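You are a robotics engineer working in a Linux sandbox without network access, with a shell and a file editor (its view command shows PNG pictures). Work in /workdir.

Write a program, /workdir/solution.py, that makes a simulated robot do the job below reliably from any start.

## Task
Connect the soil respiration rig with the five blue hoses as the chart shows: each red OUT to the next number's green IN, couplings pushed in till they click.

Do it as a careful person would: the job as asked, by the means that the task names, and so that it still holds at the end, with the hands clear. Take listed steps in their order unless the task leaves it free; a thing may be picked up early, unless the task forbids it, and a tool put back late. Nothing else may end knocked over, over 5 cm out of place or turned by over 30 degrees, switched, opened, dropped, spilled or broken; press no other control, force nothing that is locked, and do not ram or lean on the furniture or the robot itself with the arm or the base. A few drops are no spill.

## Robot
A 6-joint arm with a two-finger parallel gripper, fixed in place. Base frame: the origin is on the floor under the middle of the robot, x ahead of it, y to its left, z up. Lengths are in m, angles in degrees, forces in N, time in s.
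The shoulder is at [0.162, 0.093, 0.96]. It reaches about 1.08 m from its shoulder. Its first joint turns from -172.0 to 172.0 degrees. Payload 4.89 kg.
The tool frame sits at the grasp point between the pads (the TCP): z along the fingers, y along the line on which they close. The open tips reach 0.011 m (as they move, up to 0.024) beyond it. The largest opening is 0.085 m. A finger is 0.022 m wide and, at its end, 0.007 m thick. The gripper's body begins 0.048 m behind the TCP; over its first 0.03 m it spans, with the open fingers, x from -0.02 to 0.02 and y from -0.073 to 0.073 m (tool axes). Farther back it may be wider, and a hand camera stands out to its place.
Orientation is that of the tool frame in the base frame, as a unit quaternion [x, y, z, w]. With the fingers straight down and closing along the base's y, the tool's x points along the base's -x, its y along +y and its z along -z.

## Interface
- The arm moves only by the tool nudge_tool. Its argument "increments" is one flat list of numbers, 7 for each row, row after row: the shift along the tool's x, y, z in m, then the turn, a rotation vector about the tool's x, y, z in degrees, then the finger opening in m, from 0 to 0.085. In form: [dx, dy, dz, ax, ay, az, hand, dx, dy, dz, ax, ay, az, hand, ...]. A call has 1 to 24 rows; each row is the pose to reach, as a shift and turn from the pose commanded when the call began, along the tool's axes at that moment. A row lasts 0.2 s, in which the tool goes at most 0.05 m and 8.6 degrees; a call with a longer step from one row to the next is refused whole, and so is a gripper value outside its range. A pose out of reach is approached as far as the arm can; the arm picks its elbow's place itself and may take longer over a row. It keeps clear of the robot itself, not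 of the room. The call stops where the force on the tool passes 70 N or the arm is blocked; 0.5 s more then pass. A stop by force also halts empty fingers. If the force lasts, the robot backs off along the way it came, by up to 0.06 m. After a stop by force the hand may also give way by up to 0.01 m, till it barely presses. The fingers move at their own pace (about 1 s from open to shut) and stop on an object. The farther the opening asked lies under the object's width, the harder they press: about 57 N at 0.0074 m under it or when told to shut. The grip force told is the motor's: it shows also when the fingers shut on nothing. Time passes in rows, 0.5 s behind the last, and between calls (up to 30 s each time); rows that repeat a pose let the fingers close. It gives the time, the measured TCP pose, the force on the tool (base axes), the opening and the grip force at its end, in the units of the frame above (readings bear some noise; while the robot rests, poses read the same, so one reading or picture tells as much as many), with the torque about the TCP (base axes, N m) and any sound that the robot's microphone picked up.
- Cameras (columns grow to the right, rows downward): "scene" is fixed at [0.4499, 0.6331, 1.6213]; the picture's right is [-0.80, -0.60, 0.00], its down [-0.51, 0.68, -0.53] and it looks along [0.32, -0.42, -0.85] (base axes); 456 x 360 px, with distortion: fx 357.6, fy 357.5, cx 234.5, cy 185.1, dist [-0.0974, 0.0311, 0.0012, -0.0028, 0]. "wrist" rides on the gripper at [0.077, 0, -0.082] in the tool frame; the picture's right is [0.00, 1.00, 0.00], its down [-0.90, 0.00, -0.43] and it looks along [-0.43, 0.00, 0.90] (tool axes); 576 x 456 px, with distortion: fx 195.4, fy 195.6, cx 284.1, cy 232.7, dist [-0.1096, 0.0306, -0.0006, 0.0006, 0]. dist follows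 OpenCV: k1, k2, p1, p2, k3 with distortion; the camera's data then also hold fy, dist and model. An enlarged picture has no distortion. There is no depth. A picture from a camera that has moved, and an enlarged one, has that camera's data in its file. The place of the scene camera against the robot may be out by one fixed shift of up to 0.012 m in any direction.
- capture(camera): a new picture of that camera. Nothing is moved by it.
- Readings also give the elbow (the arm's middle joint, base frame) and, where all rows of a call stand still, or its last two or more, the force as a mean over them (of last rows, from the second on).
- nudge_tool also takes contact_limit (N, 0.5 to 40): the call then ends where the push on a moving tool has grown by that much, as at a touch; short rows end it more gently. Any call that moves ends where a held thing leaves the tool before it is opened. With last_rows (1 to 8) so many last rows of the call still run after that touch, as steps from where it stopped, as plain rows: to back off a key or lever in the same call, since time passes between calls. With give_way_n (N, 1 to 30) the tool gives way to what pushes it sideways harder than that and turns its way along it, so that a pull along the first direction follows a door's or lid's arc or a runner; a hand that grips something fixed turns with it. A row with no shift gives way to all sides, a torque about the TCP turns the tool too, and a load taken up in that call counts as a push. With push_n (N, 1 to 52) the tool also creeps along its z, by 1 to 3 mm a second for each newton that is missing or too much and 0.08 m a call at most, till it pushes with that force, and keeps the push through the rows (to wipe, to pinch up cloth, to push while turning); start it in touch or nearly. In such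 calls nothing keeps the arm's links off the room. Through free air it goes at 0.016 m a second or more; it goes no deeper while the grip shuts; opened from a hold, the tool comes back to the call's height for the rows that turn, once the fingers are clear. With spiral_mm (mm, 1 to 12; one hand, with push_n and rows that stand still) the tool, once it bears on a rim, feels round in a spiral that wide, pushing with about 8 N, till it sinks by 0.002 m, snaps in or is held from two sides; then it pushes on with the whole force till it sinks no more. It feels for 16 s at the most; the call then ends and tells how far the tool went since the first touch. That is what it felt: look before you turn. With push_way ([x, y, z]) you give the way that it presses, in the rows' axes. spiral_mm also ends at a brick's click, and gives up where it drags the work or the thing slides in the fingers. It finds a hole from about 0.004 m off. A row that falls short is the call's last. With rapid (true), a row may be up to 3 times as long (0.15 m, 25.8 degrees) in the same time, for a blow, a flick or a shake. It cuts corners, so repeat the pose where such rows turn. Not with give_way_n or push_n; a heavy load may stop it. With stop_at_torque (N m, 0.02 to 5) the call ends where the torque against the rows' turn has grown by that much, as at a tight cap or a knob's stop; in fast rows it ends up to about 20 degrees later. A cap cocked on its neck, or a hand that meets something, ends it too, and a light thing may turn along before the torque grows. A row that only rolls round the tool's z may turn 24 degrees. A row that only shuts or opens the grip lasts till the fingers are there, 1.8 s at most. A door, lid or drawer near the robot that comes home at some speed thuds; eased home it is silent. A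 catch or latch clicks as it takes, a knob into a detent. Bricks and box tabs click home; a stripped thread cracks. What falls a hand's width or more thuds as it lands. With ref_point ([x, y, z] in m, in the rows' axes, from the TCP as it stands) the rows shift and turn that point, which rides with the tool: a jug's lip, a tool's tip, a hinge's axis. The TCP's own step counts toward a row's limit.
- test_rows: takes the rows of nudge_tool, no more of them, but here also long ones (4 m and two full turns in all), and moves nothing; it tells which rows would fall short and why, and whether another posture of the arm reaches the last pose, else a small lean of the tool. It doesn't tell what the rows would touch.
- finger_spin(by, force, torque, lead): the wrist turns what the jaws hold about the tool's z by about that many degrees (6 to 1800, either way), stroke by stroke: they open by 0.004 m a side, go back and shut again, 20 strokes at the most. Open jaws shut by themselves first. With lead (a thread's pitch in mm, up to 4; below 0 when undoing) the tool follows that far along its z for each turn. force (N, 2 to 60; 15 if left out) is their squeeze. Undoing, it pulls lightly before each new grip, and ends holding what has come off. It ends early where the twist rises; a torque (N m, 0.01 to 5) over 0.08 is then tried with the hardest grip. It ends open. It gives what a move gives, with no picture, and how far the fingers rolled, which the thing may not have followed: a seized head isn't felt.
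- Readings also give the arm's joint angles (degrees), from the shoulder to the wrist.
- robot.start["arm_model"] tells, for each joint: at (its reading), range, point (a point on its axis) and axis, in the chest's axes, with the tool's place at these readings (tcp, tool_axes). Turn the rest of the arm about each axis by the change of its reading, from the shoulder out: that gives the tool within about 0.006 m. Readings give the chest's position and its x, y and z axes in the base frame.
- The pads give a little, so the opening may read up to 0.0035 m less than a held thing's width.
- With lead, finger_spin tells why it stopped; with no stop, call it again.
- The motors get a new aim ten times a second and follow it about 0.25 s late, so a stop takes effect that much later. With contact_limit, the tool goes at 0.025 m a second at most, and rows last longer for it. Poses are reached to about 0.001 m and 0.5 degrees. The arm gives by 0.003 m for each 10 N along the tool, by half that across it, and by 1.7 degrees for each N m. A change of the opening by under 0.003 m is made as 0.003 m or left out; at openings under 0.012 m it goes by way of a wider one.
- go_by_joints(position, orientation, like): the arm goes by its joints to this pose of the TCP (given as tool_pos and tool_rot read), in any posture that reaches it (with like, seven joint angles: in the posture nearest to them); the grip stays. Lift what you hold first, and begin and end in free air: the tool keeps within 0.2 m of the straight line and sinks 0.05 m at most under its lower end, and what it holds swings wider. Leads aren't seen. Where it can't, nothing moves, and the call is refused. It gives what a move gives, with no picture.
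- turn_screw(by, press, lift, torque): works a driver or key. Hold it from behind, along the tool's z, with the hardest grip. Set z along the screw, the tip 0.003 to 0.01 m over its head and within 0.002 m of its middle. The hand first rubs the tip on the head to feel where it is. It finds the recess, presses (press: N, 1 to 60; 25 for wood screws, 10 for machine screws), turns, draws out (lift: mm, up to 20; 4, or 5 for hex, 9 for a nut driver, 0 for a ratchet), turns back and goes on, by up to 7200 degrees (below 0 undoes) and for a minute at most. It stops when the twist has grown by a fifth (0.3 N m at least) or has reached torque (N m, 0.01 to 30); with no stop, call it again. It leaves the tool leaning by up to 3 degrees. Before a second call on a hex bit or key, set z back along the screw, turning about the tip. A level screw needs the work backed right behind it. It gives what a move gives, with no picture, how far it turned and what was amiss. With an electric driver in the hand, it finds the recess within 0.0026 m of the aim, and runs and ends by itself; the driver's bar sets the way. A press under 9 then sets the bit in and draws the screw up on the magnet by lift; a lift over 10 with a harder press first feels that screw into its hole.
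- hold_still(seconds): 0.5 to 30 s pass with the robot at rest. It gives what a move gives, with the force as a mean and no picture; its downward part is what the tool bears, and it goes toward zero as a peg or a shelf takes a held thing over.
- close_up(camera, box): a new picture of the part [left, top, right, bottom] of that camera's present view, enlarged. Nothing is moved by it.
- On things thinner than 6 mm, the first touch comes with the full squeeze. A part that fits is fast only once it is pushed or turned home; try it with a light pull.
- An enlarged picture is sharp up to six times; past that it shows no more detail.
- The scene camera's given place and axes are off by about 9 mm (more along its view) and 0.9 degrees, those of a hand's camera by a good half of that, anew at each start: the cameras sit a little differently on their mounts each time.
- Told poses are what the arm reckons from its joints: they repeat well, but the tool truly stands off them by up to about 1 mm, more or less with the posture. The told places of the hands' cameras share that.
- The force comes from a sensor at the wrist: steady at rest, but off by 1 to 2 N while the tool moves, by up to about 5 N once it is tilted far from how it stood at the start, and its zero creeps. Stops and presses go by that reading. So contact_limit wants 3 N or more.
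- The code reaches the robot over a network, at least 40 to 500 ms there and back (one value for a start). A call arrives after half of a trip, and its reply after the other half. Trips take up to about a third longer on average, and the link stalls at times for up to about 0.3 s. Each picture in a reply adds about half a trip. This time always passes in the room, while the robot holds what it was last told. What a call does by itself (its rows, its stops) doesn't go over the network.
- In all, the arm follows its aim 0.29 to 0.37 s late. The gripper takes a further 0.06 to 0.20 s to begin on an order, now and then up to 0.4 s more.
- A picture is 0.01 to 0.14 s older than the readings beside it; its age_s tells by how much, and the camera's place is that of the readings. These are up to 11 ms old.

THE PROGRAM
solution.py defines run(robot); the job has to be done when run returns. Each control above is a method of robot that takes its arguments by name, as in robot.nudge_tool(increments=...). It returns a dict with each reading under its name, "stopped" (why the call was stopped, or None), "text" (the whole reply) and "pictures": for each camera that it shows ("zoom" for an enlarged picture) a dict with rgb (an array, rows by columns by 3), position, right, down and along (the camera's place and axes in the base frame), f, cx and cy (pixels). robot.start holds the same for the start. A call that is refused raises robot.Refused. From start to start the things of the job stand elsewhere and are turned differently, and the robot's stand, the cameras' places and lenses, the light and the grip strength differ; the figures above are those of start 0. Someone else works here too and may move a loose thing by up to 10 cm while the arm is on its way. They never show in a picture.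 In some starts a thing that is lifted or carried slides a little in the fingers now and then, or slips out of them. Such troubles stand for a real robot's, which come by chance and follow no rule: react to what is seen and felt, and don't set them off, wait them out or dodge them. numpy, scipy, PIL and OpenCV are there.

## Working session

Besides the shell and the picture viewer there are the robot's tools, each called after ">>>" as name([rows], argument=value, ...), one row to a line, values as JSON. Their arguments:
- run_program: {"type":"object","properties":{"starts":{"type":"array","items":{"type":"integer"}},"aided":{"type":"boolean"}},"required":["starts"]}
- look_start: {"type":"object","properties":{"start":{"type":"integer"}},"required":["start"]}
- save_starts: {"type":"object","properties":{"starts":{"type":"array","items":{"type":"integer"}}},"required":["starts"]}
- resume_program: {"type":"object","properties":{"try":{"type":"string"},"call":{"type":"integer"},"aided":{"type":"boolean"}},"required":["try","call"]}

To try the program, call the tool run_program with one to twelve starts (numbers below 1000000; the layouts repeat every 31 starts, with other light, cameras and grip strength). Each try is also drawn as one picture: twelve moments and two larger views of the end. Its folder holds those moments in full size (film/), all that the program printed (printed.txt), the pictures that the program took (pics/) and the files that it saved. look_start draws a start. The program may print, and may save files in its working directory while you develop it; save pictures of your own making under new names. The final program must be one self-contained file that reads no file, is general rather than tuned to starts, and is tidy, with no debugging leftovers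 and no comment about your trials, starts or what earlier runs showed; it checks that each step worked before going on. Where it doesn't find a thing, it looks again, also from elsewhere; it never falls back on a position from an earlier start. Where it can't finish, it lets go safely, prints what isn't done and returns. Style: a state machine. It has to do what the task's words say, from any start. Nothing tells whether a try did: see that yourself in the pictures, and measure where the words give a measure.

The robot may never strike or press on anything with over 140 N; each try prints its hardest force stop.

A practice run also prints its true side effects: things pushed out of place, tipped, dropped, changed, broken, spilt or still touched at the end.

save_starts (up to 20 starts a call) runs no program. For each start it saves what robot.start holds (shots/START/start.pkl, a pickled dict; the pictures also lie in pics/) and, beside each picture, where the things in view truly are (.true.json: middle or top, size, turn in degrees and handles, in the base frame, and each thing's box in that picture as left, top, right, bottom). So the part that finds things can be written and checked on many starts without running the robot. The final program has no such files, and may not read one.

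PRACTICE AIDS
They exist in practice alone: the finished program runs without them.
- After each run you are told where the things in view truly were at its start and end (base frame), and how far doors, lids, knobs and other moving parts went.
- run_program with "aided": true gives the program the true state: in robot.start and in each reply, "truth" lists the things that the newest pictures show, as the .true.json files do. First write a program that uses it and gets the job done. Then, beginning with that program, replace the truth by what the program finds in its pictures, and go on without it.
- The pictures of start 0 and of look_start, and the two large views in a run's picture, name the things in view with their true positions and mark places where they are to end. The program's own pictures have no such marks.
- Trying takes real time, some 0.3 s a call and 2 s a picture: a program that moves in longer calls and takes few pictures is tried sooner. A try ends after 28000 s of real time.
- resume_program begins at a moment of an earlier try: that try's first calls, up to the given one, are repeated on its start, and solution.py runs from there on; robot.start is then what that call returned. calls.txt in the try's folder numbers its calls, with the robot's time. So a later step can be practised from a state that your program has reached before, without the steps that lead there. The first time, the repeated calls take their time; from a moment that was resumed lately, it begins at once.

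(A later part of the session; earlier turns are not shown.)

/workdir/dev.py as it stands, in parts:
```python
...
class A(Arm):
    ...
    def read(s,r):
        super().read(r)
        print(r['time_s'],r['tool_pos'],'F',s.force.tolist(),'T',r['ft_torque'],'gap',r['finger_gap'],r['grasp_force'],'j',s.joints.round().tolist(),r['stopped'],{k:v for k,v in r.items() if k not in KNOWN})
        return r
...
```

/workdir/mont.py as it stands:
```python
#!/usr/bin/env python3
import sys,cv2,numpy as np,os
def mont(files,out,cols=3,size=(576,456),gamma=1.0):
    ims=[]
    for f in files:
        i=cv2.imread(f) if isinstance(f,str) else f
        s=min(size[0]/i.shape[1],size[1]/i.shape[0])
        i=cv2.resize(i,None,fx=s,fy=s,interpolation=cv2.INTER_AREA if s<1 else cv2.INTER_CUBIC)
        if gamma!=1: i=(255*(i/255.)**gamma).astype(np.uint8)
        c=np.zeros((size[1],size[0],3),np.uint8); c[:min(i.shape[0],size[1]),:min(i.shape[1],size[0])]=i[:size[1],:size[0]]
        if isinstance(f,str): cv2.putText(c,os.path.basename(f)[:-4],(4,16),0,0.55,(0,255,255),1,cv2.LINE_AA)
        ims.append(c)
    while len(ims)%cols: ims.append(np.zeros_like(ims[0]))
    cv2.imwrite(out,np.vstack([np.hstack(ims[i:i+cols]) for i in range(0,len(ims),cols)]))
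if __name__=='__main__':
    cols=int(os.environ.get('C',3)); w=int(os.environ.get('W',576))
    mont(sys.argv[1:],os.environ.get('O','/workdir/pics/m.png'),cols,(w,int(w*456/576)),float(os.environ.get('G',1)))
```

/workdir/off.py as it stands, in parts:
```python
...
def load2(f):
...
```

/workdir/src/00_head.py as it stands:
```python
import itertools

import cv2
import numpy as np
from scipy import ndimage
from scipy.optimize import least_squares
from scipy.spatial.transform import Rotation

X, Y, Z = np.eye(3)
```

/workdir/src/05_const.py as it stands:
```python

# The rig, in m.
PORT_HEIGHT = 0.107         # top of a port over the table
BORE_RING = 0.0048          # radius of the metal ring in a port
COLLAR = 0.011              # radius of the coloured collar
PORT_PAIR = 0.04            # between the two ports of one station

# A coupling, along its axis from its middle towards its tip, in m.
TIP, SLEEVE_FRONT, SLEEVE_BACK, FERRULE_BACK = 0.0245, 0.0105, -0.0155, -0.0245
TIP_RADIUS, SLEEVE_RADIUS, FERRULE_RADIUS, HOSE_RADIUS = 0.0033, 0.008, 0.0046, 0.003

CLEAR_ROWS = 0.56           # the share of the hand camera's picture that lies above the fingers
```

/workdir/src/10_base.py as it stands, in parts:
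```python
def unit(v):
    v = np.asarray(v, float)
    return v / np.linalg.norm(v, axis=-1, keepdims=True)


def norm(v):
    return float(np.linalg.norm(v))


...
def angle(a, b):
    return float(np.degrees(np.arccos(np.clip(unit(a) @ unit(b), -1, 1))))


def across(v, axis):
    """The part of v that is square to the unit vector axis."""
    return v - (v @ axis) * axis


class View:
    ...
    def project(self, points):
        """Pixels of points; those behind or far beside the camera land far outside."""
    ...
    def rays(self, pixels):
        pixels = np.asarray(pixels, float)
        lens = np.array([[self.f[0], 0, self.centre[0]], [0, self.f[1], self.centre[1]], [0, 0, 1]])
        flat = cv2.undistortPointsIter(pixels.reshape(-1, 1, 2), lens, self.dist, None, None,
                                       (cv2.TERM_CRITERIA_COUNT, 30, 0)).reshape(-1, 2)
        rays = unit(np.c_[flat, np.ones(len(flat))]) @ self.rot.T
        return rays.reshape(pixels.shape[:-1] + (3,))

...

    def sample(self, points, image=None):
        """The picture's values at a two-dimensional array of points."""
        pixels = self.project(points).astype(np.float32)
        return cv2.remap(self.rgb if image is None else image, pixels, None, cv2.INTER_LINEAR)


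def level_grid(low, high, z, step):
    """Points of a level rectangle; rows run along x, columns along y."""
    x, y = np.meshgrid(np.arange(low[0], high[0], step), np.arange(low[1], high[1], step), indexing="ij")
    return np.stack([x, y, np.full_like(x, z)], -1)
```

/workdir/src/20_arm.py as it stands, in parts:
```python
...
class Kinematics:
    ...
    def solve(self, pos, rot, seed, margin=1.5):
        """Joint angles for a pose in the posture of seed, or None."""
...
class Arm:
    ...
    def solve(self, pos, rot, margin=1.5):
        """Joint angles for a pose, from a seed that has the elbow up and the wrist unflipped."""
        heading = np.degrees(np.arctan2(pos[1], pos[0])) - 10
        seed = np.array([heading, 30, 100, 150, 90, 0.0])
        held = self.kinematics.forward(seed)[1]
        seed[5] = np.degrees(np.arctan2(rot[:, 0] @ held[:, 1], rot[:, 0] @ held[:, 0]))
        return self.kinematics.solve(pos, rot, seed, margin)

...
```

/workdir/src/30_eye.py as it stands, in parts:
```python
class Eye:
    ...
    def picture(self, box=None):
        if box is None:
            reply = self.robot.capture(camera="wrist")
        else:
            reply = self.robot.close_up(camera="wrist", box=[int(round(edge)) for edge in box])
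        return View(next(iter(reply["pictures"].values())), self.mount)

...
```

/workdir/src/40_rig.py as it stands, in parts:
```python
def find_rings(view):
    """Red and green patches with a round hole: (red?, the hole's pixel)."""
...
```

View /workdir/pics/m.png

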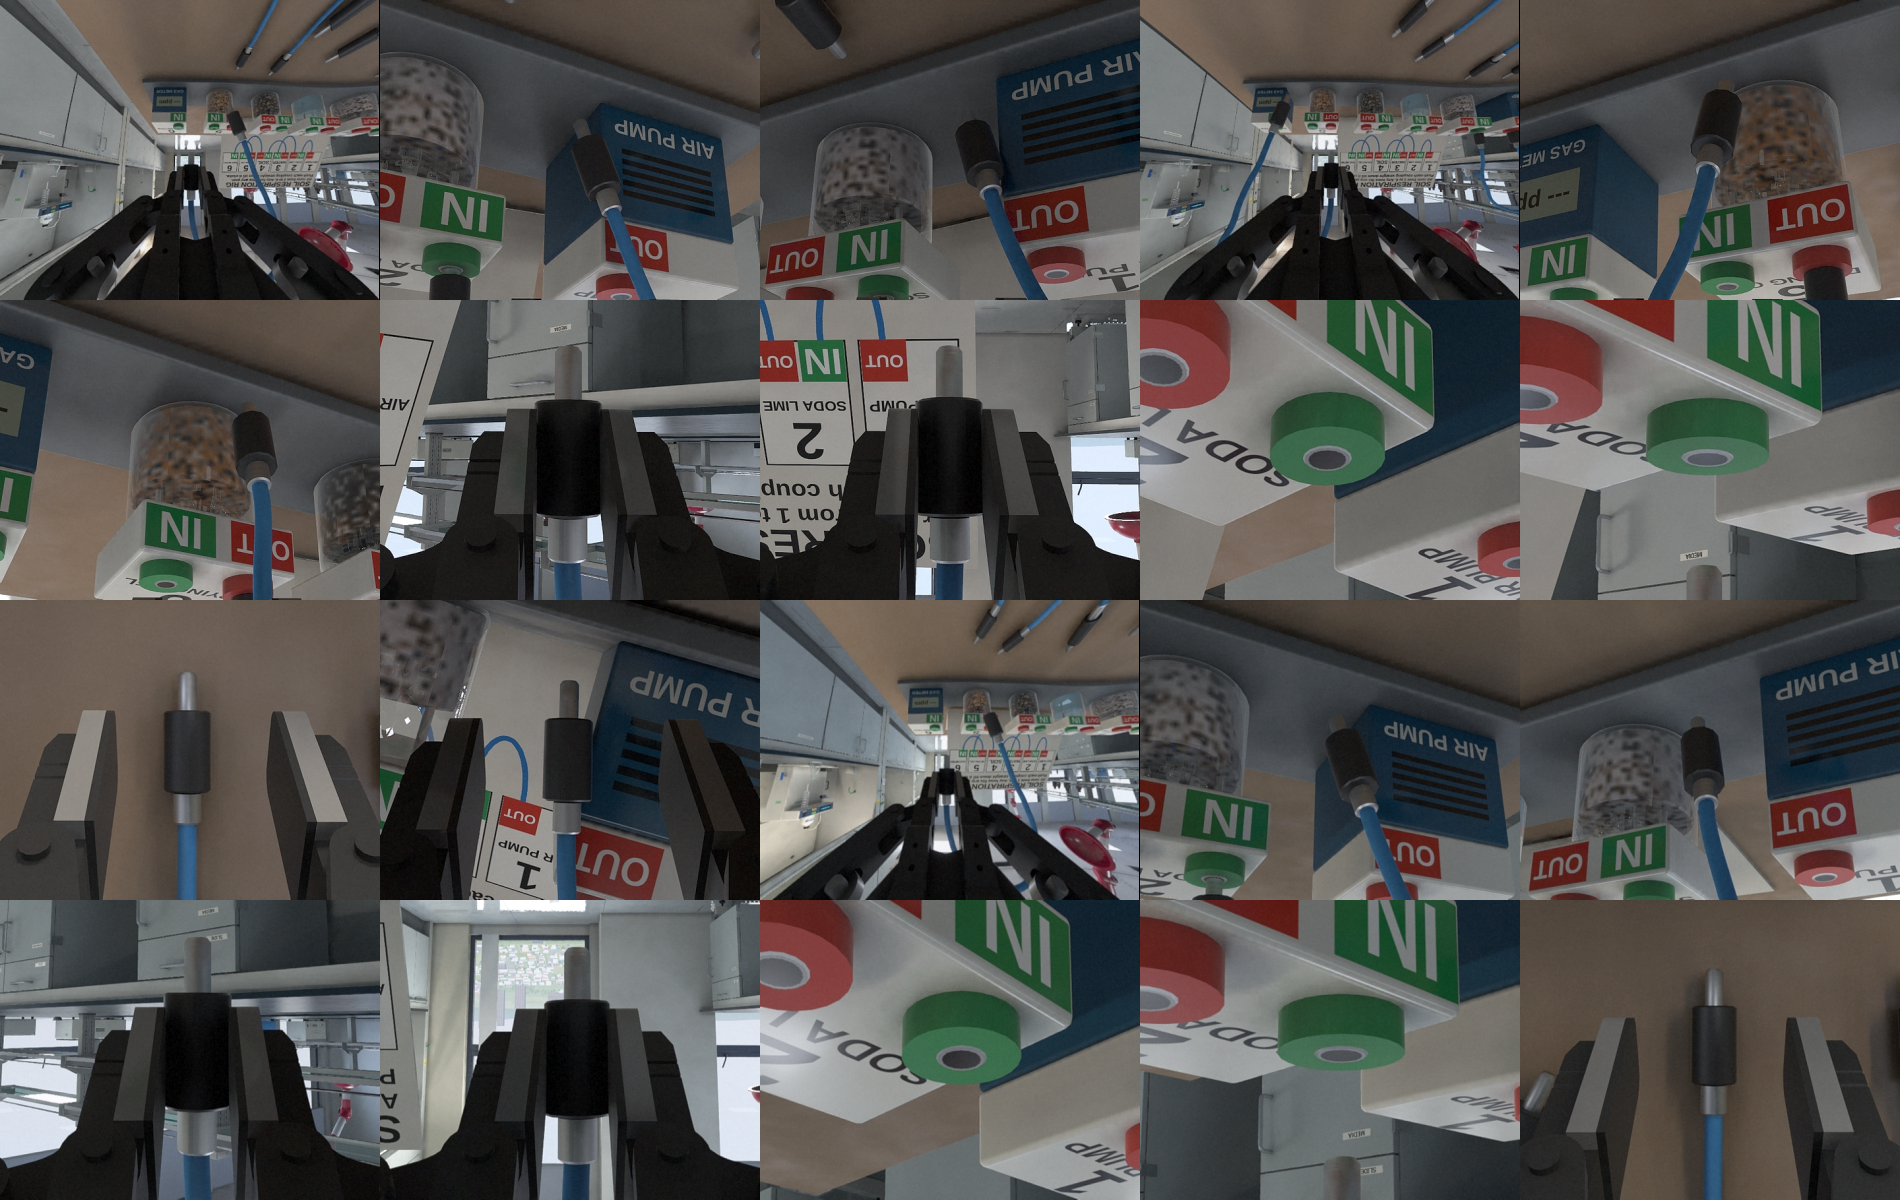

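```bash
cd /workdir && python3 - <<'EOF'
s=open('src/10_base.py').read()
old=s[s.index('    def sample(self'):s.index('def level_grid')]
new='''    @functools.cached_property
    def tones(self):
        """Two values a pixel: the logarithm of its brightness, and how blue it is."""
        r, g, b = np.moveaxis(cv2.GaussianBlur(self.rgb.astype(np.float32), (0, 0), 0.7), -1, 0)
        return np.dstack([np.log((r + g + b) / 3 + 10), (b - r) / (b + r + 30)])

    def sample(self, points, image=None):
        """The tones, or the values of image, where points are seen; not a number outside the picture."""
        image = self.tones if image is None else image
        pixels = self.project(points).astype(np.float32).reshape(-1, 2)
        block = np.resize(pixels, (len(pixels) // 1024 + 1, 1024, 2))
        values = cv2.remap(image, block, None, cv2.INTER_LINEAR, borderValue=(np.nan,) * 4)
        return values.reshape(block.size // 2, -1)[:len(pixels)].reshape(points.shape[:-1] + image.shape[2:])


'''
s=s.replace(old,new)
s=s.replace("    return v - (v @ axis) * axis","    return v - np.sum(v * axis, -1, keepdims=True) * axis")
open('src/10_base.py','w').write(s)
s=open('src/00_head.py').read(); s='import functools\n'+s; open('src/00_head.py','w').write(s)
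EOF
cat > src/50_coupling.py <<'EOF'


Coupling = collections.namedtuple("Coupling", "middle axis score")


def outline(view, middles, axes):
    """Points on the outlines of couplings as the view sees them, the ways out from them, and what they border."""
    middles, axes = middles[:, None], axes[:, None]
    to_eye = view.pos - middles
    near = unit(across(to_eye, axes))
    side = np.cross(axes, near)
    height = np.sum(to_eye * axes, -1, keepdims=True)
    distance = np.sum(to_eye * near, -1, keepdims=True)
    points, ways, kinds = [], [], []
    for kind, radius, stations in ((0, SLEEVE_RADIUS, np.linspace(SLEEVE_BACK + 0.002, SLEEVE_FRONT - 0.002, 7)),
                                   (1, TIP_RADIUS, (0.015, 0.018, 0.021)),
                                   (1, FERRULE_RADIUS, (-0.0205, -0.023)),
                                   (2, HOSE_RADIUS, (-0.029, -0.032))):
        for sign in (-1, 1):
            spots = middles + np.array(stations)[:, None] * axes + sign * side * radius * (1 + (radius / distance) ** 2 / 2)
            points.append(spots)
            ways.append(np.broadcast_to(sign * side, spots.shape))
            kinds += [kind] * len(stations)
    for kind, station, out, radius, inner, offsets in (
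            (3, SLEEVE_FRONT, 1, SLEEVE_RADIUS, TIP_RADIUS, (-0.0058, -0.0045, -0.0018, 0, 0.0018, 0.0045, 0.0058)),
            (4, SLEEVE_BACK, -1, SLEEVE_RADIUS, FERRULE_RADIUS, (-0.006, -0.003, -0.001, 0.001, 0.003, 0.006)),
            (5, FERRULE_BACK, -1, FERRULE_RADIUS, HOSE_RADIUS, (-0.0015, 0, 0.0015))):
        offsets = np.array(offsets)[:, None]
        rim = np.sqrt(radius ** 2 - offsets ** 2)
        on_face = np.where(np.abs(offsets) < inner, np.sqrt(np.abs(inner ** 2 - offsets ** 2)), -rim)
        spots = middles + station * axes + offsets * side + np.where(out * (height - station) > 0, on_face, rim) * near
        points.append(spots)
        ways.append(np.broadcast_to(out * axes, spots.shape))
        kinds += [kind] * len(offsets)
    return np.concatenate(points, 1), np.concatenate(ways, 1), np.array(kinds)


def likeness(views, middles, axes, blur):
    """How well couplings at these poses fit the pictures, with edges taken as about blur wide."""
    total, count = np.zeros(len(middles)), np.zeros(len(middles))
    for view in views:
        points, ways, kinds = outline(view, middles, axes)
        width = max(blur, 1.2 * norm(middles[0] - view.pos) / view.f[0])
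        step = sum(view.sample(points + w * ways) - view.sample(points - w * ways) for w in (0.5 * width, width)) / 2
        lighter, bluer = step[..., 0], step[..., 1]
        other = np.hypot(lighter, bluer)
        edges = np.choose(kinds, [lighter, 0.5 * other, np.maximum(-bluer, 0.4 * other), lighter, lighter, bluer])
        edges = np.sign(edges) * (np.sqrt(np.abs(edges) + 0.05) - np.sqrt(0.05))
        core = view.sample(middles[:, None] + np.array([0.005, 0, -0.005, -0.01, -0.034, -0.039])[:, None] * axes[:, None])
        sleeve, hose = core[:, :4], core[:, 4:].mean(1)
        body = (np.minimum(hose[:, 1] - sleeve[..., 1].max(1), 0.3) + np.minimum(hose[:, 1], 0.3)
                + 0.5 * np.minimum(hose[:, 0] - sleeve[..., 0].max(1), 0.4))
        score = edges.mean(1) + 0.5 * (body - 0.8)
        total += np.nan_to_num(score)
        count += np.isfinite(score)
    return total / np.maximum(count, min(2, len(views)))


def refine(views, guess, spread, swing, rounds=16):
    """Improves a coupling's pose by drawing ever narrower samples round it; spread in m, swing in degrees."""
    random = np.random.default_rng(0)
    first = unit(np.cross(guess.axis, np.eye(3)[np.argmin(np.abs(guess.axis))]))
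    tilts = np.radians(swing) * np.stack([first, np.cross(guess.axis, first)])
    mean, scatter = np.zeros(5), np.eye(5)
    for blur in np.geomspace(0.002, 0.0002, rounds):
        draws = random.multivariate_normal(mean, scatter, 150)
        middles, axes = guess.middle + draws[:, :3] * spread, unit(guess.axis + draws[:, 3:] @ tilts)
        best = draws[np.argsort(0.001 * np.sum(draws ** 2, 1) - likeness(views, middles, axes, blur))[:25]]
        scatter = 0.3 * scatter + 0.7 * (best - mean).T @ (best - mean) / len(best)
        mean = best.mean(0)
    middle, axis = guess.middle + mean[:3] * spread, unit(guess.axis + mean[3:] @ tilts)
    return Coupling(middle, axis, float(likeness(views, middle[None], axis[None], 0.001)[0]))


def directions(way, cone, step=12):
    """Unit vectors within cone degrees of way, about step degrees apart."""
    count = int(41253 / step ** 2)
    z = np.linspace(-1, 1, count)
    azimuth = np.arange(count) * np.pi * (3 - np.sqrt(5))
    every = np.stack([np.sqrt(1 - z * z) * np.cos(azimuth), np.sqrt(1 - z * z) * np.sin(azimuth), z], 1)
    return every[every @ way >= np.cos(np.radians(cone))]


def seen_by_all(views, points, value):
    """The least value(tones) that the views show at points, of those that see them, two at least."""
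    values = np.array([value(view.sample(points)) for view in views])
    enough = np.isfinite(values).sum(0) >= min(2, len(views))
    return np.where(enough, np.fmin.reduce(values, 0), -np.inf)


def find_couplings(views, spots, axes, most, least=0.15):
    """Couplings with their middles near spots and their axes near one of axes, the best first."""
    darkness = seen_by_all(views, spots, lambda tones: -tones[..., 0] - 3 * np.maximum(tones[..., 1] - 0.15, 0))
    order = np.argsort(-darkness)[:6000]
    spots, darkness = spots[order], darkness[order]
    spots = spots[darkness > darkness[0] - 0.9]
    middles, axes = np.repeat(spots, len(axes), 0), np.tile(axes, (len(spots), 1))
    for station, keep in ((-0.032, 0.25), (-0.039, 0.25)):
        if len(middles):
            good = seen_by_all(views, middles + station * axes, lambda tones: tones[..., 1]) > keep
            middles, axes = middles[good], axes[good]
    if not len(middles):
        return []
    pick = np.random.default_rng(0).permutation(len(middles))[:12000]
    middles, axes = middles[pick], axes[pick]
    scores = likeness(views, middles, axes, 0.003)
    found = []
    for _ in range(most + 3):
        best = np.argmax(scores)
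        if scores[best] < 0.3 * least:
            break
        coupling = refine(views, Coupling(middles[best], axes[best], 0), 0.002, 8, 10)
        for middle in (middles[best], coupling.middle):
            scores[np.linalg.norm(middles - middle, axis=1) < 0.011] = -1
        if coupling.score > least and all(norm(coupling.middle - other.middle) > 0.012 for other in found):
            found.append(coupling)
    return sorted(found, key=lambda coupling: -coupling.score)[:most]


def box_grid(middle, half, step):
    """Points that fill a box."""
    ranges = [np.arange(-reach, reach + step / 2, step) for reach in np.broadcast_to(half, 3)]
    return middle + np.stack(np.meshgrid(*ranges, indexing="ij"), -1).reshape(-1, 3)


def draw(view, c, im=None, col=(0,255,255)):
    im = np.ascontiguousarray((255*(view.rgb[...,::-1]/255.)**0.7).astype(np.uint8)) if im is None else im
    P,_,_=outline(view,c.middle[None],c.axis[None])
    for p in view.project(P[0]): cv2.circle(im,tuple(int(round(x*16)) for x in p),16,col,-1,cv2.LINE_AA,4)
    return im
EOF
python3 - <<'EOF'
s=open('/workdir/src/50_coupling.py').read()
i=s.index('def draw(')
open('/workdir/off.py','a').write(s[i:])
open('/workdir/src/50_coupling.py','w').write(s[:i].rstrip()+'\n')
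s=open('/workdir/src/00_head.py').read(); open('/workdir/src/00_head.py','w').write('import collections\n'+s)
EOF
cat > /tmp/t.py <<'EOF'
exec(open('/workdir/off.py').read())
ims=[]
for s in (10,3):
    D=load2(f'runs/015_start{s}/d.pkl')
    for h in D['hand']:
        g=Coupling(h['pos']+0.0235*h['rot'][:,2],-Z,0); t0=time.time()
        c=refine([h['view']],g,0.003,5,24)
        print('hand',((c.middle-h['truth']['centre'])*1000).round(1),round(angle(c.axis,-Z),1),h['truth']['tilt'],round(c.score,2),round(time.time()-t0,2))
        if len(ims)<4: ims.append(draw(h['view'],c))
    for h in D['hang']:
        t0=time.time()
        if h['held']:
            v=h['views']; cs=find_couplings(v,box_grid(h['pos']+[0.02,0,-0.078],[0.02,0.09,0.03],0.003),directions(-Z,35),2)
        else:
            v=h['views']; cs=find_couplings(v,box_grid(h['exp'],0.05,0.003),directions(-Z,50),2)
        print('hang',h['held'],[(((c.middle-h['truth']['centre'])*1000).round(1),round(angle(c.axis,-Z),1),round(c.score,2)) for c in cs],h['truth']['tilt'],round(time.time()-t0,2))
        if cs and len(ims)<12: ims+=[draw(x,cs[0]) for x in v]
mont(ims,'pics/m.png',4,(480,380))
EOF
python3 /tmp/t.py
```

```text
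hand [ 8.5  8.  -7. ] 10.7 1 0.27 0.06
hand [ 8.8 -0.2 -1.4] 18.9 3 0.49 0.06
hand [ 4.4 -2.9 -2.7] 6.9 1 0.49 0.06
hand [ 5.3 -0.1 -2.2] 11.6 2 0.61 0.06
hand [ 5.5  4.9 -6.5] 2.5 1 0.27 0.05
hand [ 0.3 -0.5 14.4] 0.0 2 0.0 0.05
hand [ 7.  -3.7 -2.5] 9.4 1 0.54 0.05
hand [ 6.8  0.2 -1.6] 14.7 2 0.59 0.05
hand [ 2.8  1.6 -6. ] 1.5 1 0.26 0.05
hand [-2.4 -1.8 -6.2] 6.4 2 0.29 0.05
hang True [(array([ 5.7,  0.4, -4.8]), 25.5, 0.44), (array([-18.3, -10. ,   9.7]), 24.5, 0.3)] 17 0.13
hang False [(array([ 1.8, -0.7, -1.5]), 17.5, 0.31)] 17 0.34
hang True [(array([ 7.4, -3. , -5.1]), 18.8, 0.39), (array([ 22.8,  -9.8, -10.7]), 17.1, 0.31)] 16 0.15
hang False [(array([ 1.4, -0.7, -1.2]), 16.5, 0.43)] 16 0.19
hang True [(array([ 4.1,  0.4, -3.4]), 21.2, 0.44), (array([-22.2,  -8.3,  10.2]), 22.8, 0.25)] 17 0.13
hang False [(array([ 0.9, -1.2, -1.3]), 17.6, 0.45)] 17 0.19
hang True [(array([ 7.5, -2.2, -5. ]), 26.4, 0.39), (array([-20.6,   8.6,  11.7]), 25.4, 0.36)] 17 0.2
hang False [(array([ 1.4, -1.1, -1.2]), 17.1, 0.47)] 17 0.33
hang True [(array([ 0.4, -1.1, -0.7]), 16.3, 0.45), (array([  20. , -118.9,    5.1]), 5.7, 0.24)] 17 0.17
hang False [(array([ 1.8, -0.6, -0.7]), 17.7, 0.43)] 17 0.27
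hand [ 5.4  6.4 -0.6] 7.5 3 0.57 0.06
hand [ 8.9  1.5 -0.3] 16.1 3 0.55 0.06
hang True [(array([ 2. ,  0.8, -2.1]), 22.8, 0.4), (array([-18.2,  -7.3,   9.5]), 23.3, 0.31)] 17 0.17
hang False [(array([ 1. ,  0.9, -0.1]), 17.7, 0.37)] 17 0.4
```

View /workdir/pics/m.png

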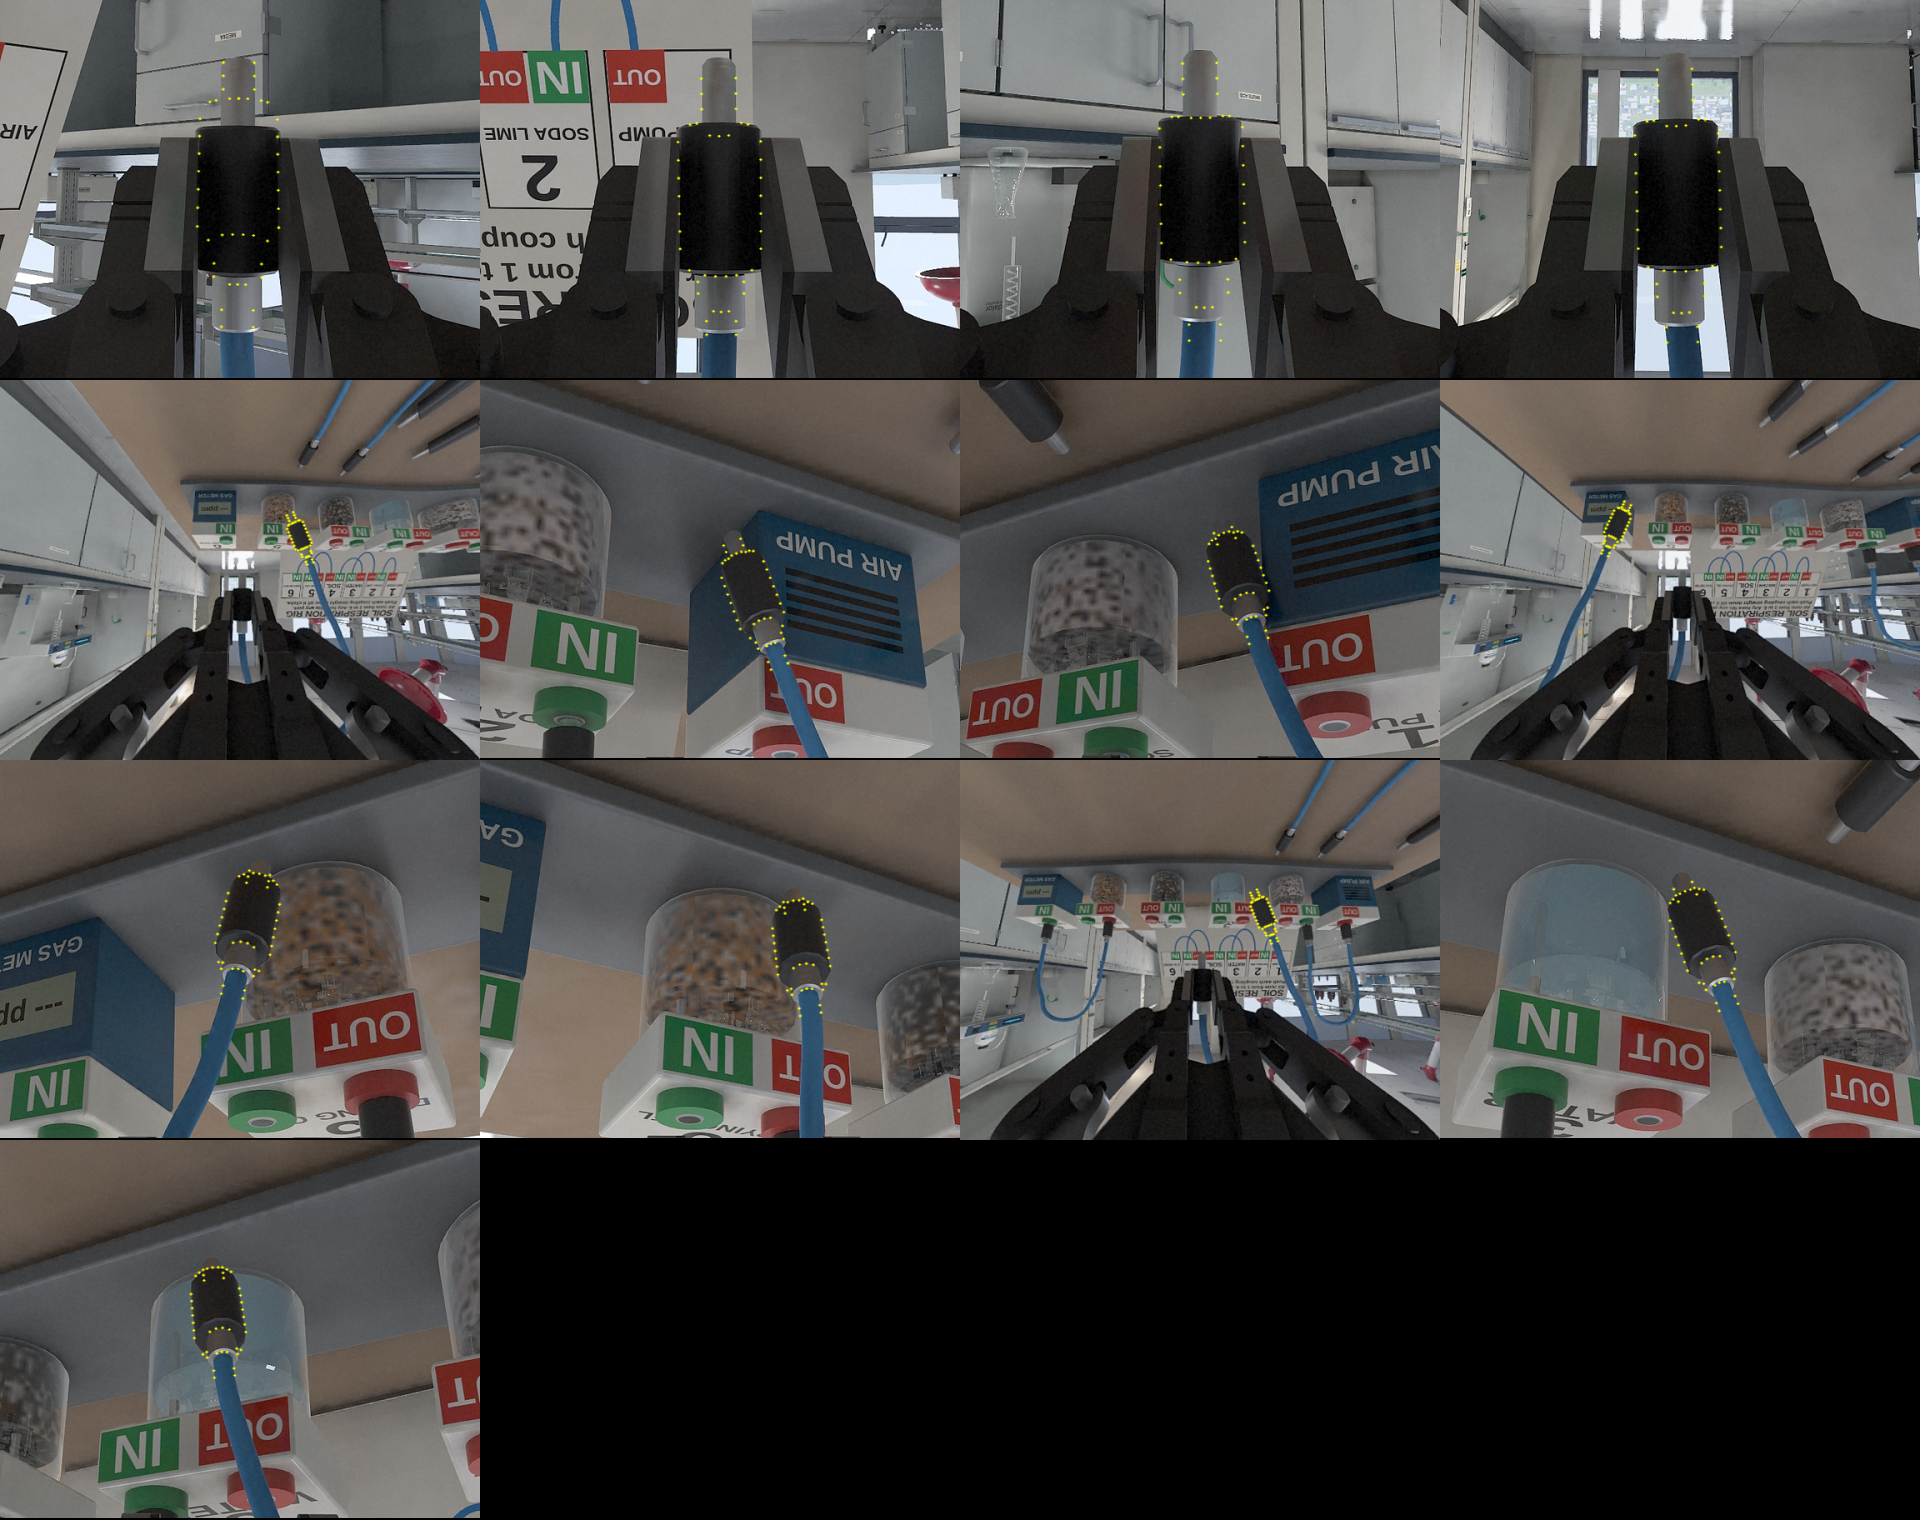

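```bash
cd /workdir && cat > /tmp/t.py <<'EOF'
exec(open('/workdir/off.py').read())
ims=[]
for s,k in ((10,3),(3,1),(10,2)):
    D=load2(f'runs/015_start{s}/d.pkl'); h=D['hand'][k]; v=h['view']
    c=np.array(h['truth']['centre']); ax=-Z; near=unit(across(v.pos-c,ax)); side=np.cross(ax,near)
    S=np.arange(0.028,-0.032,-0.00005); L=np.arange(-0.012,0.012,0.00005)
    P=c+S[:,None,None]*ax+L[None,:,None]*side
    im=v.sample(P,v.rgb.astype(np.float32)); im=np.nan_to_num(im); im=np.ascontiguousarray((255*(im[...,::-1]/255)**0.55).astype(np.uint8))
    for m in range(-30,28,5):
        y=int((0.028-m/1000)/0.00005); cv2.line(im,(0,y),(30,y),(0,255,255)); cv2.putText(im,str(m),(32,y+5),0,0.5,(0,255,255))
    for m in range(-10,11,1):
        x=int((m/1000+0.012)/0.00005); cv2.line(im,(x,0),(x,30 if m%5==0 else 15),(0,255,255))
    ims.append(im); print((v.pos-c)@ax,(v.pos-c)@near,h['truth']['tilt'])
cv2.imwrite('pics/m.png',np.hstack(ims))
EOF
python3 /tmp/t.py
```

```text
0.001455016226282857 0.1353440073510535 2
0.007285626217780505 0.13304464245005332 3
0.0005658433420654418 0.13642059258959932 1
```

View /workdir/pics/m.png

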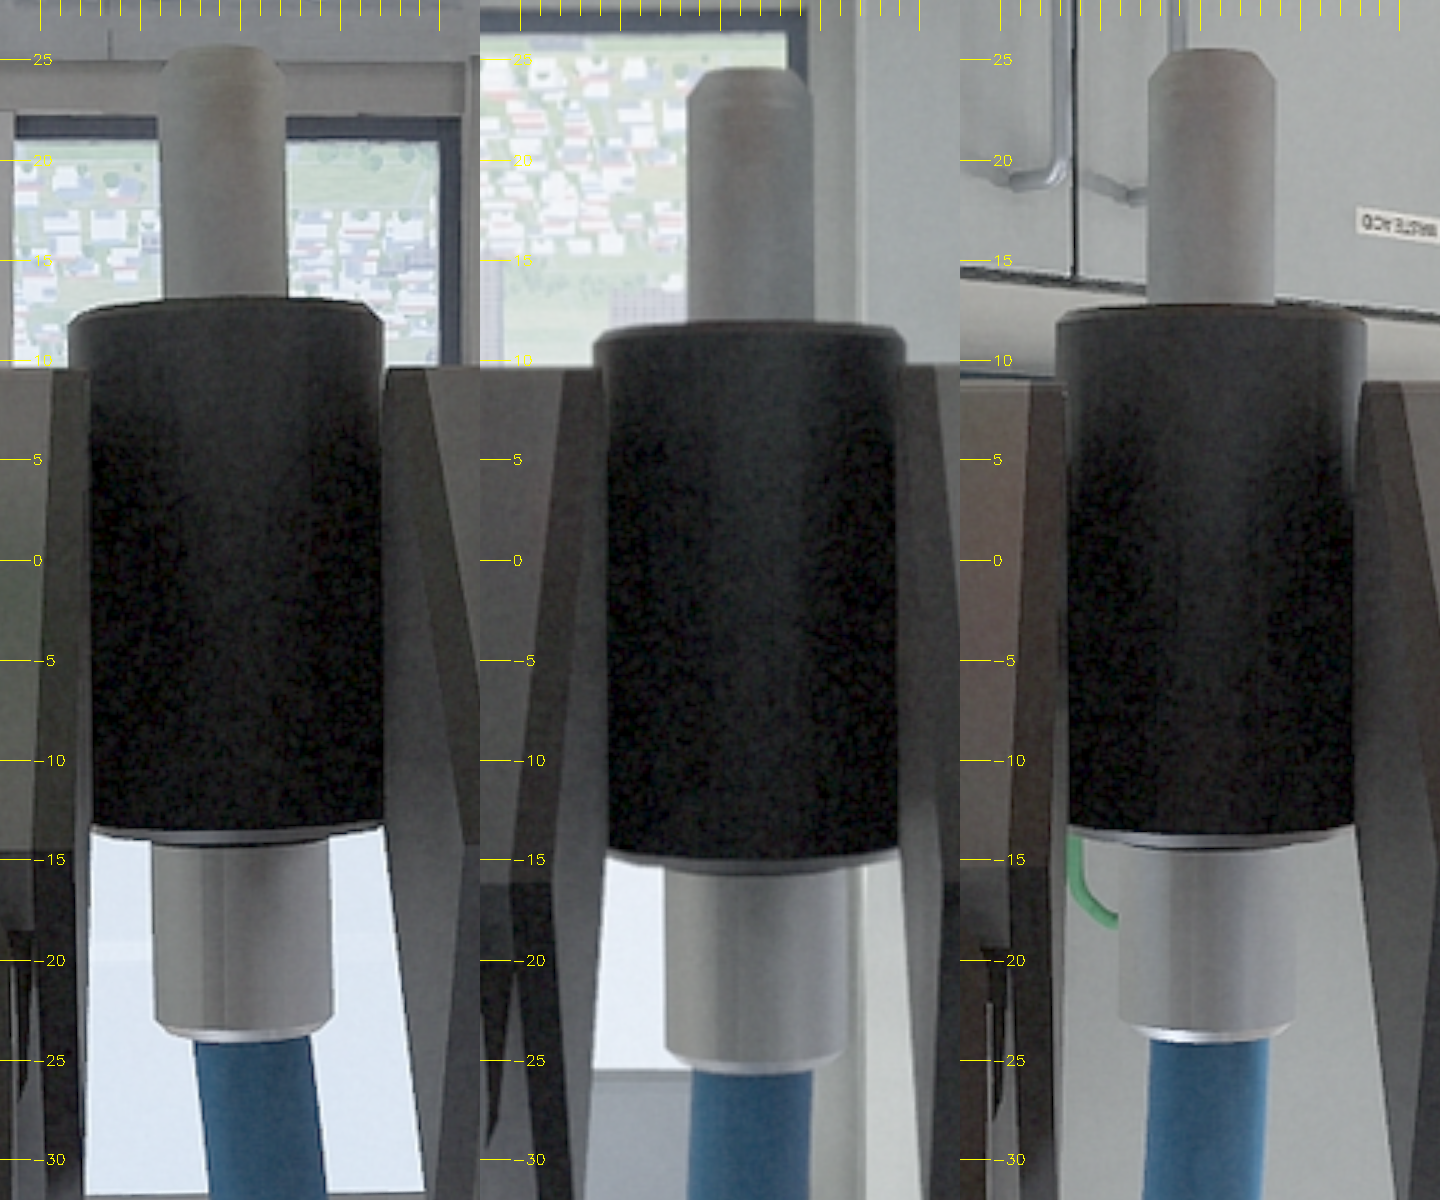

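```bash
cd /workdir && python3 - <<'EOF'
s=open('src/05_const.py').read()
s=s.replace("0.0033, 0.008, 0.0046, 0.003","0.00325, 0.008, 0.0045, 0.003")
open('src/05_const.py','w').write(s)
s=open('src/50_coupling.py').read()
a=s.index('def outline'); b=s.index('def directions')
new='''# Edges of a coupling: how they show, and whether they can be trusted between the fingers.
DARK, ANY, BLUE_INSIDE, BLUE_OUTSIDE = range(4)
FLANKS = [  # look, trusted, radius, places along the axis
    (DARK, False, SLEEVE_RADIUS, np.linspace(SLEEVE_BACK + 0.002, SLEEVE_FRONT - 0.002, 7)),
    (ANY, True, TIP_RADIUS, np.array([0.015, 0.018, 0.021])),
    (ANY, True, FERRULE_RADIUS, np.array([-0.019, -0.021, -0.023])),
    (BLUE_INSIDE, False, HOSE_RADIUS, np.array([-0.029, -0.032]))]
ENDS = [  # look, trusted, place along the axis, radius of the end face, radius of what stands on it, places across
    (ANY, True, TIP, 0.002, 0.0, np.array([-0.001, 0.001])),
    (DARK, True, SLEEVE_FRONT, 0.0074, TIP_RADIUS, np.array([-6.2, -5.2, -4.2, -2, -0.7, 0.7, 2, 4.2, 5.2, 6.2]) / 1000),
    (DARK, False, SLEEVE_BACK, 0.0074, FERRULE_RADIUS, np.array([-6, -3, -1, 1, 3, 6]) / 1000),
    (BLUE_OUTSIDE, True, FERRULE_BACK, 0.0038, HOSE_RADIUS, np.array([-1.8, -0.6, 0.6, 1.8]) / 1000)]


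def outline(view, middles, axes):
    """The outlines of couplings as the view sees them: points, ways outwards, looks, trusted?"""
    middles, axes = middles[:, None], axes[:, None]
    to_eye = view.pos - middles
    near = unit(across(to_eye, axes))
    side = np.cross(axes, near)
    height = np.sum(to_eye * axes, -1, keepdims=True)
    edges = []
    for (look, trusted, radius, along), sign in itertools.product(FLANKS, (-1, 1)):
        edges.append((middles + along[:, None] * axes + sign * radius * side, sign * side, look, trusted))
    for look, trusted, along, radius, inner, offsets in ENDS:
        offsets, out = offsets[:, None], np.sign(along)
        rim = np.sqrt(radius ** 2 - offsets ** 2)
        on_face = np.where(np.abs(offsets) < inner, np.sqrt(np.abs(inner ** 2 - offsets ** 2)), -rim)
        nearness = np.where(out * (height - along) > 0, on_face, rim)
        edges.append((middles + along * axes + offsets * side + nearness * near, out * axes, look, trusted))
    counts = [points.shape[1] for points, _, _, _ in edges]
    points, ways, looks, trusted = zip(*edges)
    return (np.concatenate(points, 1), np.repeat(np.concatenate(ways, 1), counts, 1),
            np.repeat(looks, counts), np.repeat(trusted, counts))


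def likeness(views, middles, axes, blur, held=False):
    """How well couplings at these poses fit the pictures, with edges taken as about blur wide."""
    total, count = np.zeros(len(middles)), np.zeros(len(middles))
    for view in views:
        points, ways, looks, trusted = outline(view, middles, axes)
        width = max(blur, 1.2 * norm(middles[0] - view.pos) / view.f[0])
        step = sum(view.sample(points + w * ways) - view.sample(points - w * ways) for w in (width / 2, width)) / 2
        lighter, bluer = step[..., 0], step[..., 1]
        other = np.hypot(lighter, bluer)
        edges = np.choose(looks, [lighter, 0.5 * other, np.maximum(-bluer, 0.4 * other), 2 * bluer])
        edges = np.sign(edges) * (np.sqrt(np.abs(edges) + 0.05) - np.sqrt(0.05))
        core = view.sample(middles[:, None] + np.array([5, 0, -5, -10, -30, -35])[:, None] / 1000 * axes[:, None])
        sleeve, hose = core[:, :4].max(1), core[:, 4:].mean(1)
        body = (np.minimum(hose[:, 1] - sleeve[:, 1], 0.2) + np.minimum(hose[:, 1], 0.2)
                + 0.5 * np.minimum(hose[:, 0] - sleeve[:, 0], 0.3))
        score = edges[:, trusted].mean(1) if held and blur < 0.0007 else edges.mean(1) + 0.6 * (body - 0.55)
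        total += np.nan_to_num(score)
        count += np.isfinite(score)
    return total / np.maximum(count, min(2, len(views)))


def refine(views, guess, spread, swing, rounds=16, held=False):
    """Improves a coupling's pose by drawing ever narrower samples round it; spread in m, swing in degrees."""
    random = np.random.default_rng(0)
    first = unit(np.cross(guess.axis, np.eye(3)[np.argmin(np.abs(guess.axis))]))
    tilts = np.radians(swing) * np.stack([first, np.cross(guess.axis, first)])
    mean, scatter = np.zeros(5), np.eye(5)
    for blur in np.geomspace(0.002, 0.0002, rounds):
        draws = random.multivariate_normal(mean, scatter, 250)
        middles, axes = guess.middle + draws[:, :3] * spread, unit(guess.axis + draws[:, 3:] @ tilts)
        best = draws[np.argsort(0.002 * np.sum(draws ** 2, 1) - likeness(views, middles, axes, blur, held))[:40]]
        scatter = 0.3 * scatter + 0.8 * (best - mean).T @ (best - mean) / len(best)
        mean = best.mean(0)
    middle, axis = guess.middle + mean[:3] * spread, unit(guess.axis + mean[3:] @ tilts)
    return Coupling(middle, axis, float(likeness(views, middle[None], axis[None], 0.001)[0]))


'''
s=s[:a]+new+s[b:]
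open('src/50_coupling.py','w').write(s)
s=open('off.py').read().replace("P,_,_=outline(view,c.middle[None],c.axis[None])","P=outline(view,c.middle[None],c.axis[None])[0]")
open('off.py','w').write(s)
EOF
cat > /tmp/t.py <<'EOF'
exec(open('/workdir/off.py').read())
ims=[]
def tri(obs):
    A=sum(np.eye(3)-np.outer(r,r) for p,r in obs); b=sum((np.eye(3)-np.outer(r,r))@p for p,r in obs); return np.linalg.solve(A,b)
for s in (10,3):
    D=load2(f'runs/015_start{s}/d.pkl')
    for h,o in zip(D['hand'],D['hover']):
        v=h['view']; v.rgb=np.pad(v.rgb,((0,120),(0,0),(0,0)),'edge'); v.size=np.array(v.rgb.shape[1::-1])
        g=Coupling(h['pos']+0.0235*h['rot'][:,2],-Z,0); t0=time.time()
        c=refine([v],g,0.003,4,30,True)
        hd=unit(h['rot'][:,2]*[1,1,0]); F=np.c_[hd,np.cross(Z,hd),Z]
        obs=[]
        for w in o['views']:
            rr=[p for red,p in find_rings(w) if norm(p-w.project(o['port']))<60]
            if rr: obs.append((w.pos,w.rays(rr[0])))
        pe=(tri(obs)-o['port'])@F*1000 if len(obs)==2 else len(obs)
        print('hand',((c.middle-h['truth']['centre'])@F*1000).round(1),np.degrees(c.axis@F)[:2].round(1),h['truth']['tilt'],round(c.score,2),'port',np.round(pe,1))
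        if len(ims)<8: ims.append(draw(h['view'],c))
mont(ims,'pics/m.png',4,(480,380))
EOF
python3 /tmp/t.py
```

```text
hand [-2.8 -1.  -1.4] [2.7 0.2] 1 0.5 port [-1.3 -0.4 -0.3]
hand [ 2.2 -0.5 -1.7] [-0.2 -0.3] 3 0.56 port [ 3.6  1.8 -3.3]
hand [-0.9  0.5 -1.1] [5.8 0.4] 1 0.46 port [-0.3 -0.2 -0.1]
hand [-1.5 -0.5 -1.3] [ 6.5 -1.2] 2 0.61 port [ 19.1  -1.2 -11.2]
hand [-1.  -0.9 -0.8] [ 5.2 -0.6] 1 0.55 port [-0.2 -0.2 -0.9]
hand [-1.9 -4.8 14.3] [-2.4 -3.4] 2 -0.07 port 0
hand [ 2.9  0.1 -1.8] [ 3.6 -0.5] 1 0.54 port 1
hand [-2.  -0.2 -0.8] [7.  0.2] 2 0.61 port 1
hand [ 1.4 -0.3 -1.3] [3.6 0.7] 1 0.57 port 1
hand [-2.6 -0.6 -1.4] [ 4.1 -0.2] 2 0.48 port 1
hand [0.2 1.  0. ] [3.2 0.2] 3 0.52 port [0.  1.4 0.4]
hand [-4.9  1.8 -0.9] [ 0.9 -0.5] 3 0.5 port 1
```

```bash
cd /workdir && cat > /tmp/t.py <<'EOF'
exec(open('/workdir/off.py').read())
ims=[]
D=load2(f'runs/015_start10/d.pkl')
for k in (3,7,6):
    h=D['hand'][k]
    v=h['view']; v.rgb=np.pad(v.rgb,((0,120),(0,0),(0,0)),'edge'); v.size=np.array(v.rgb.shape[1::-1])
    g=Coupling(h['pos']+0.0235*h['rot'][:,2],-Z,0)
    c=refine([v],g,0.003,4,30,True)
    im=np.ascontiguousarray((255*(v.rgb[...,::-1]/255.)**0.55).astype(np.uint8)); u=v.project(c.middle).astype(int)
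    x0,y0=u[0]-80,30; im=cv2.resize(im[y0:y0+390,x0:x0+160],None,fx=3.2,fy=3.2,interpolation=cv2.INTER_CUBIC)
    P,_,_,tr=outline(v,c.middle[None],c.axis[None])
    for p,t in zip(v.project(P[0]),tr): cv2.circle(im,tuple(int(round(x)) for x in (p-[x0,y0]+0.5)*3.2-0.5),2,(0,255,255) if t else (0,0,255),-1)
    ims.append(im)
cv2.imwrite('pics/m.png',np.hstack(ims))
EOF
python3 /tmp/t.py
```

```text
(no output)
```

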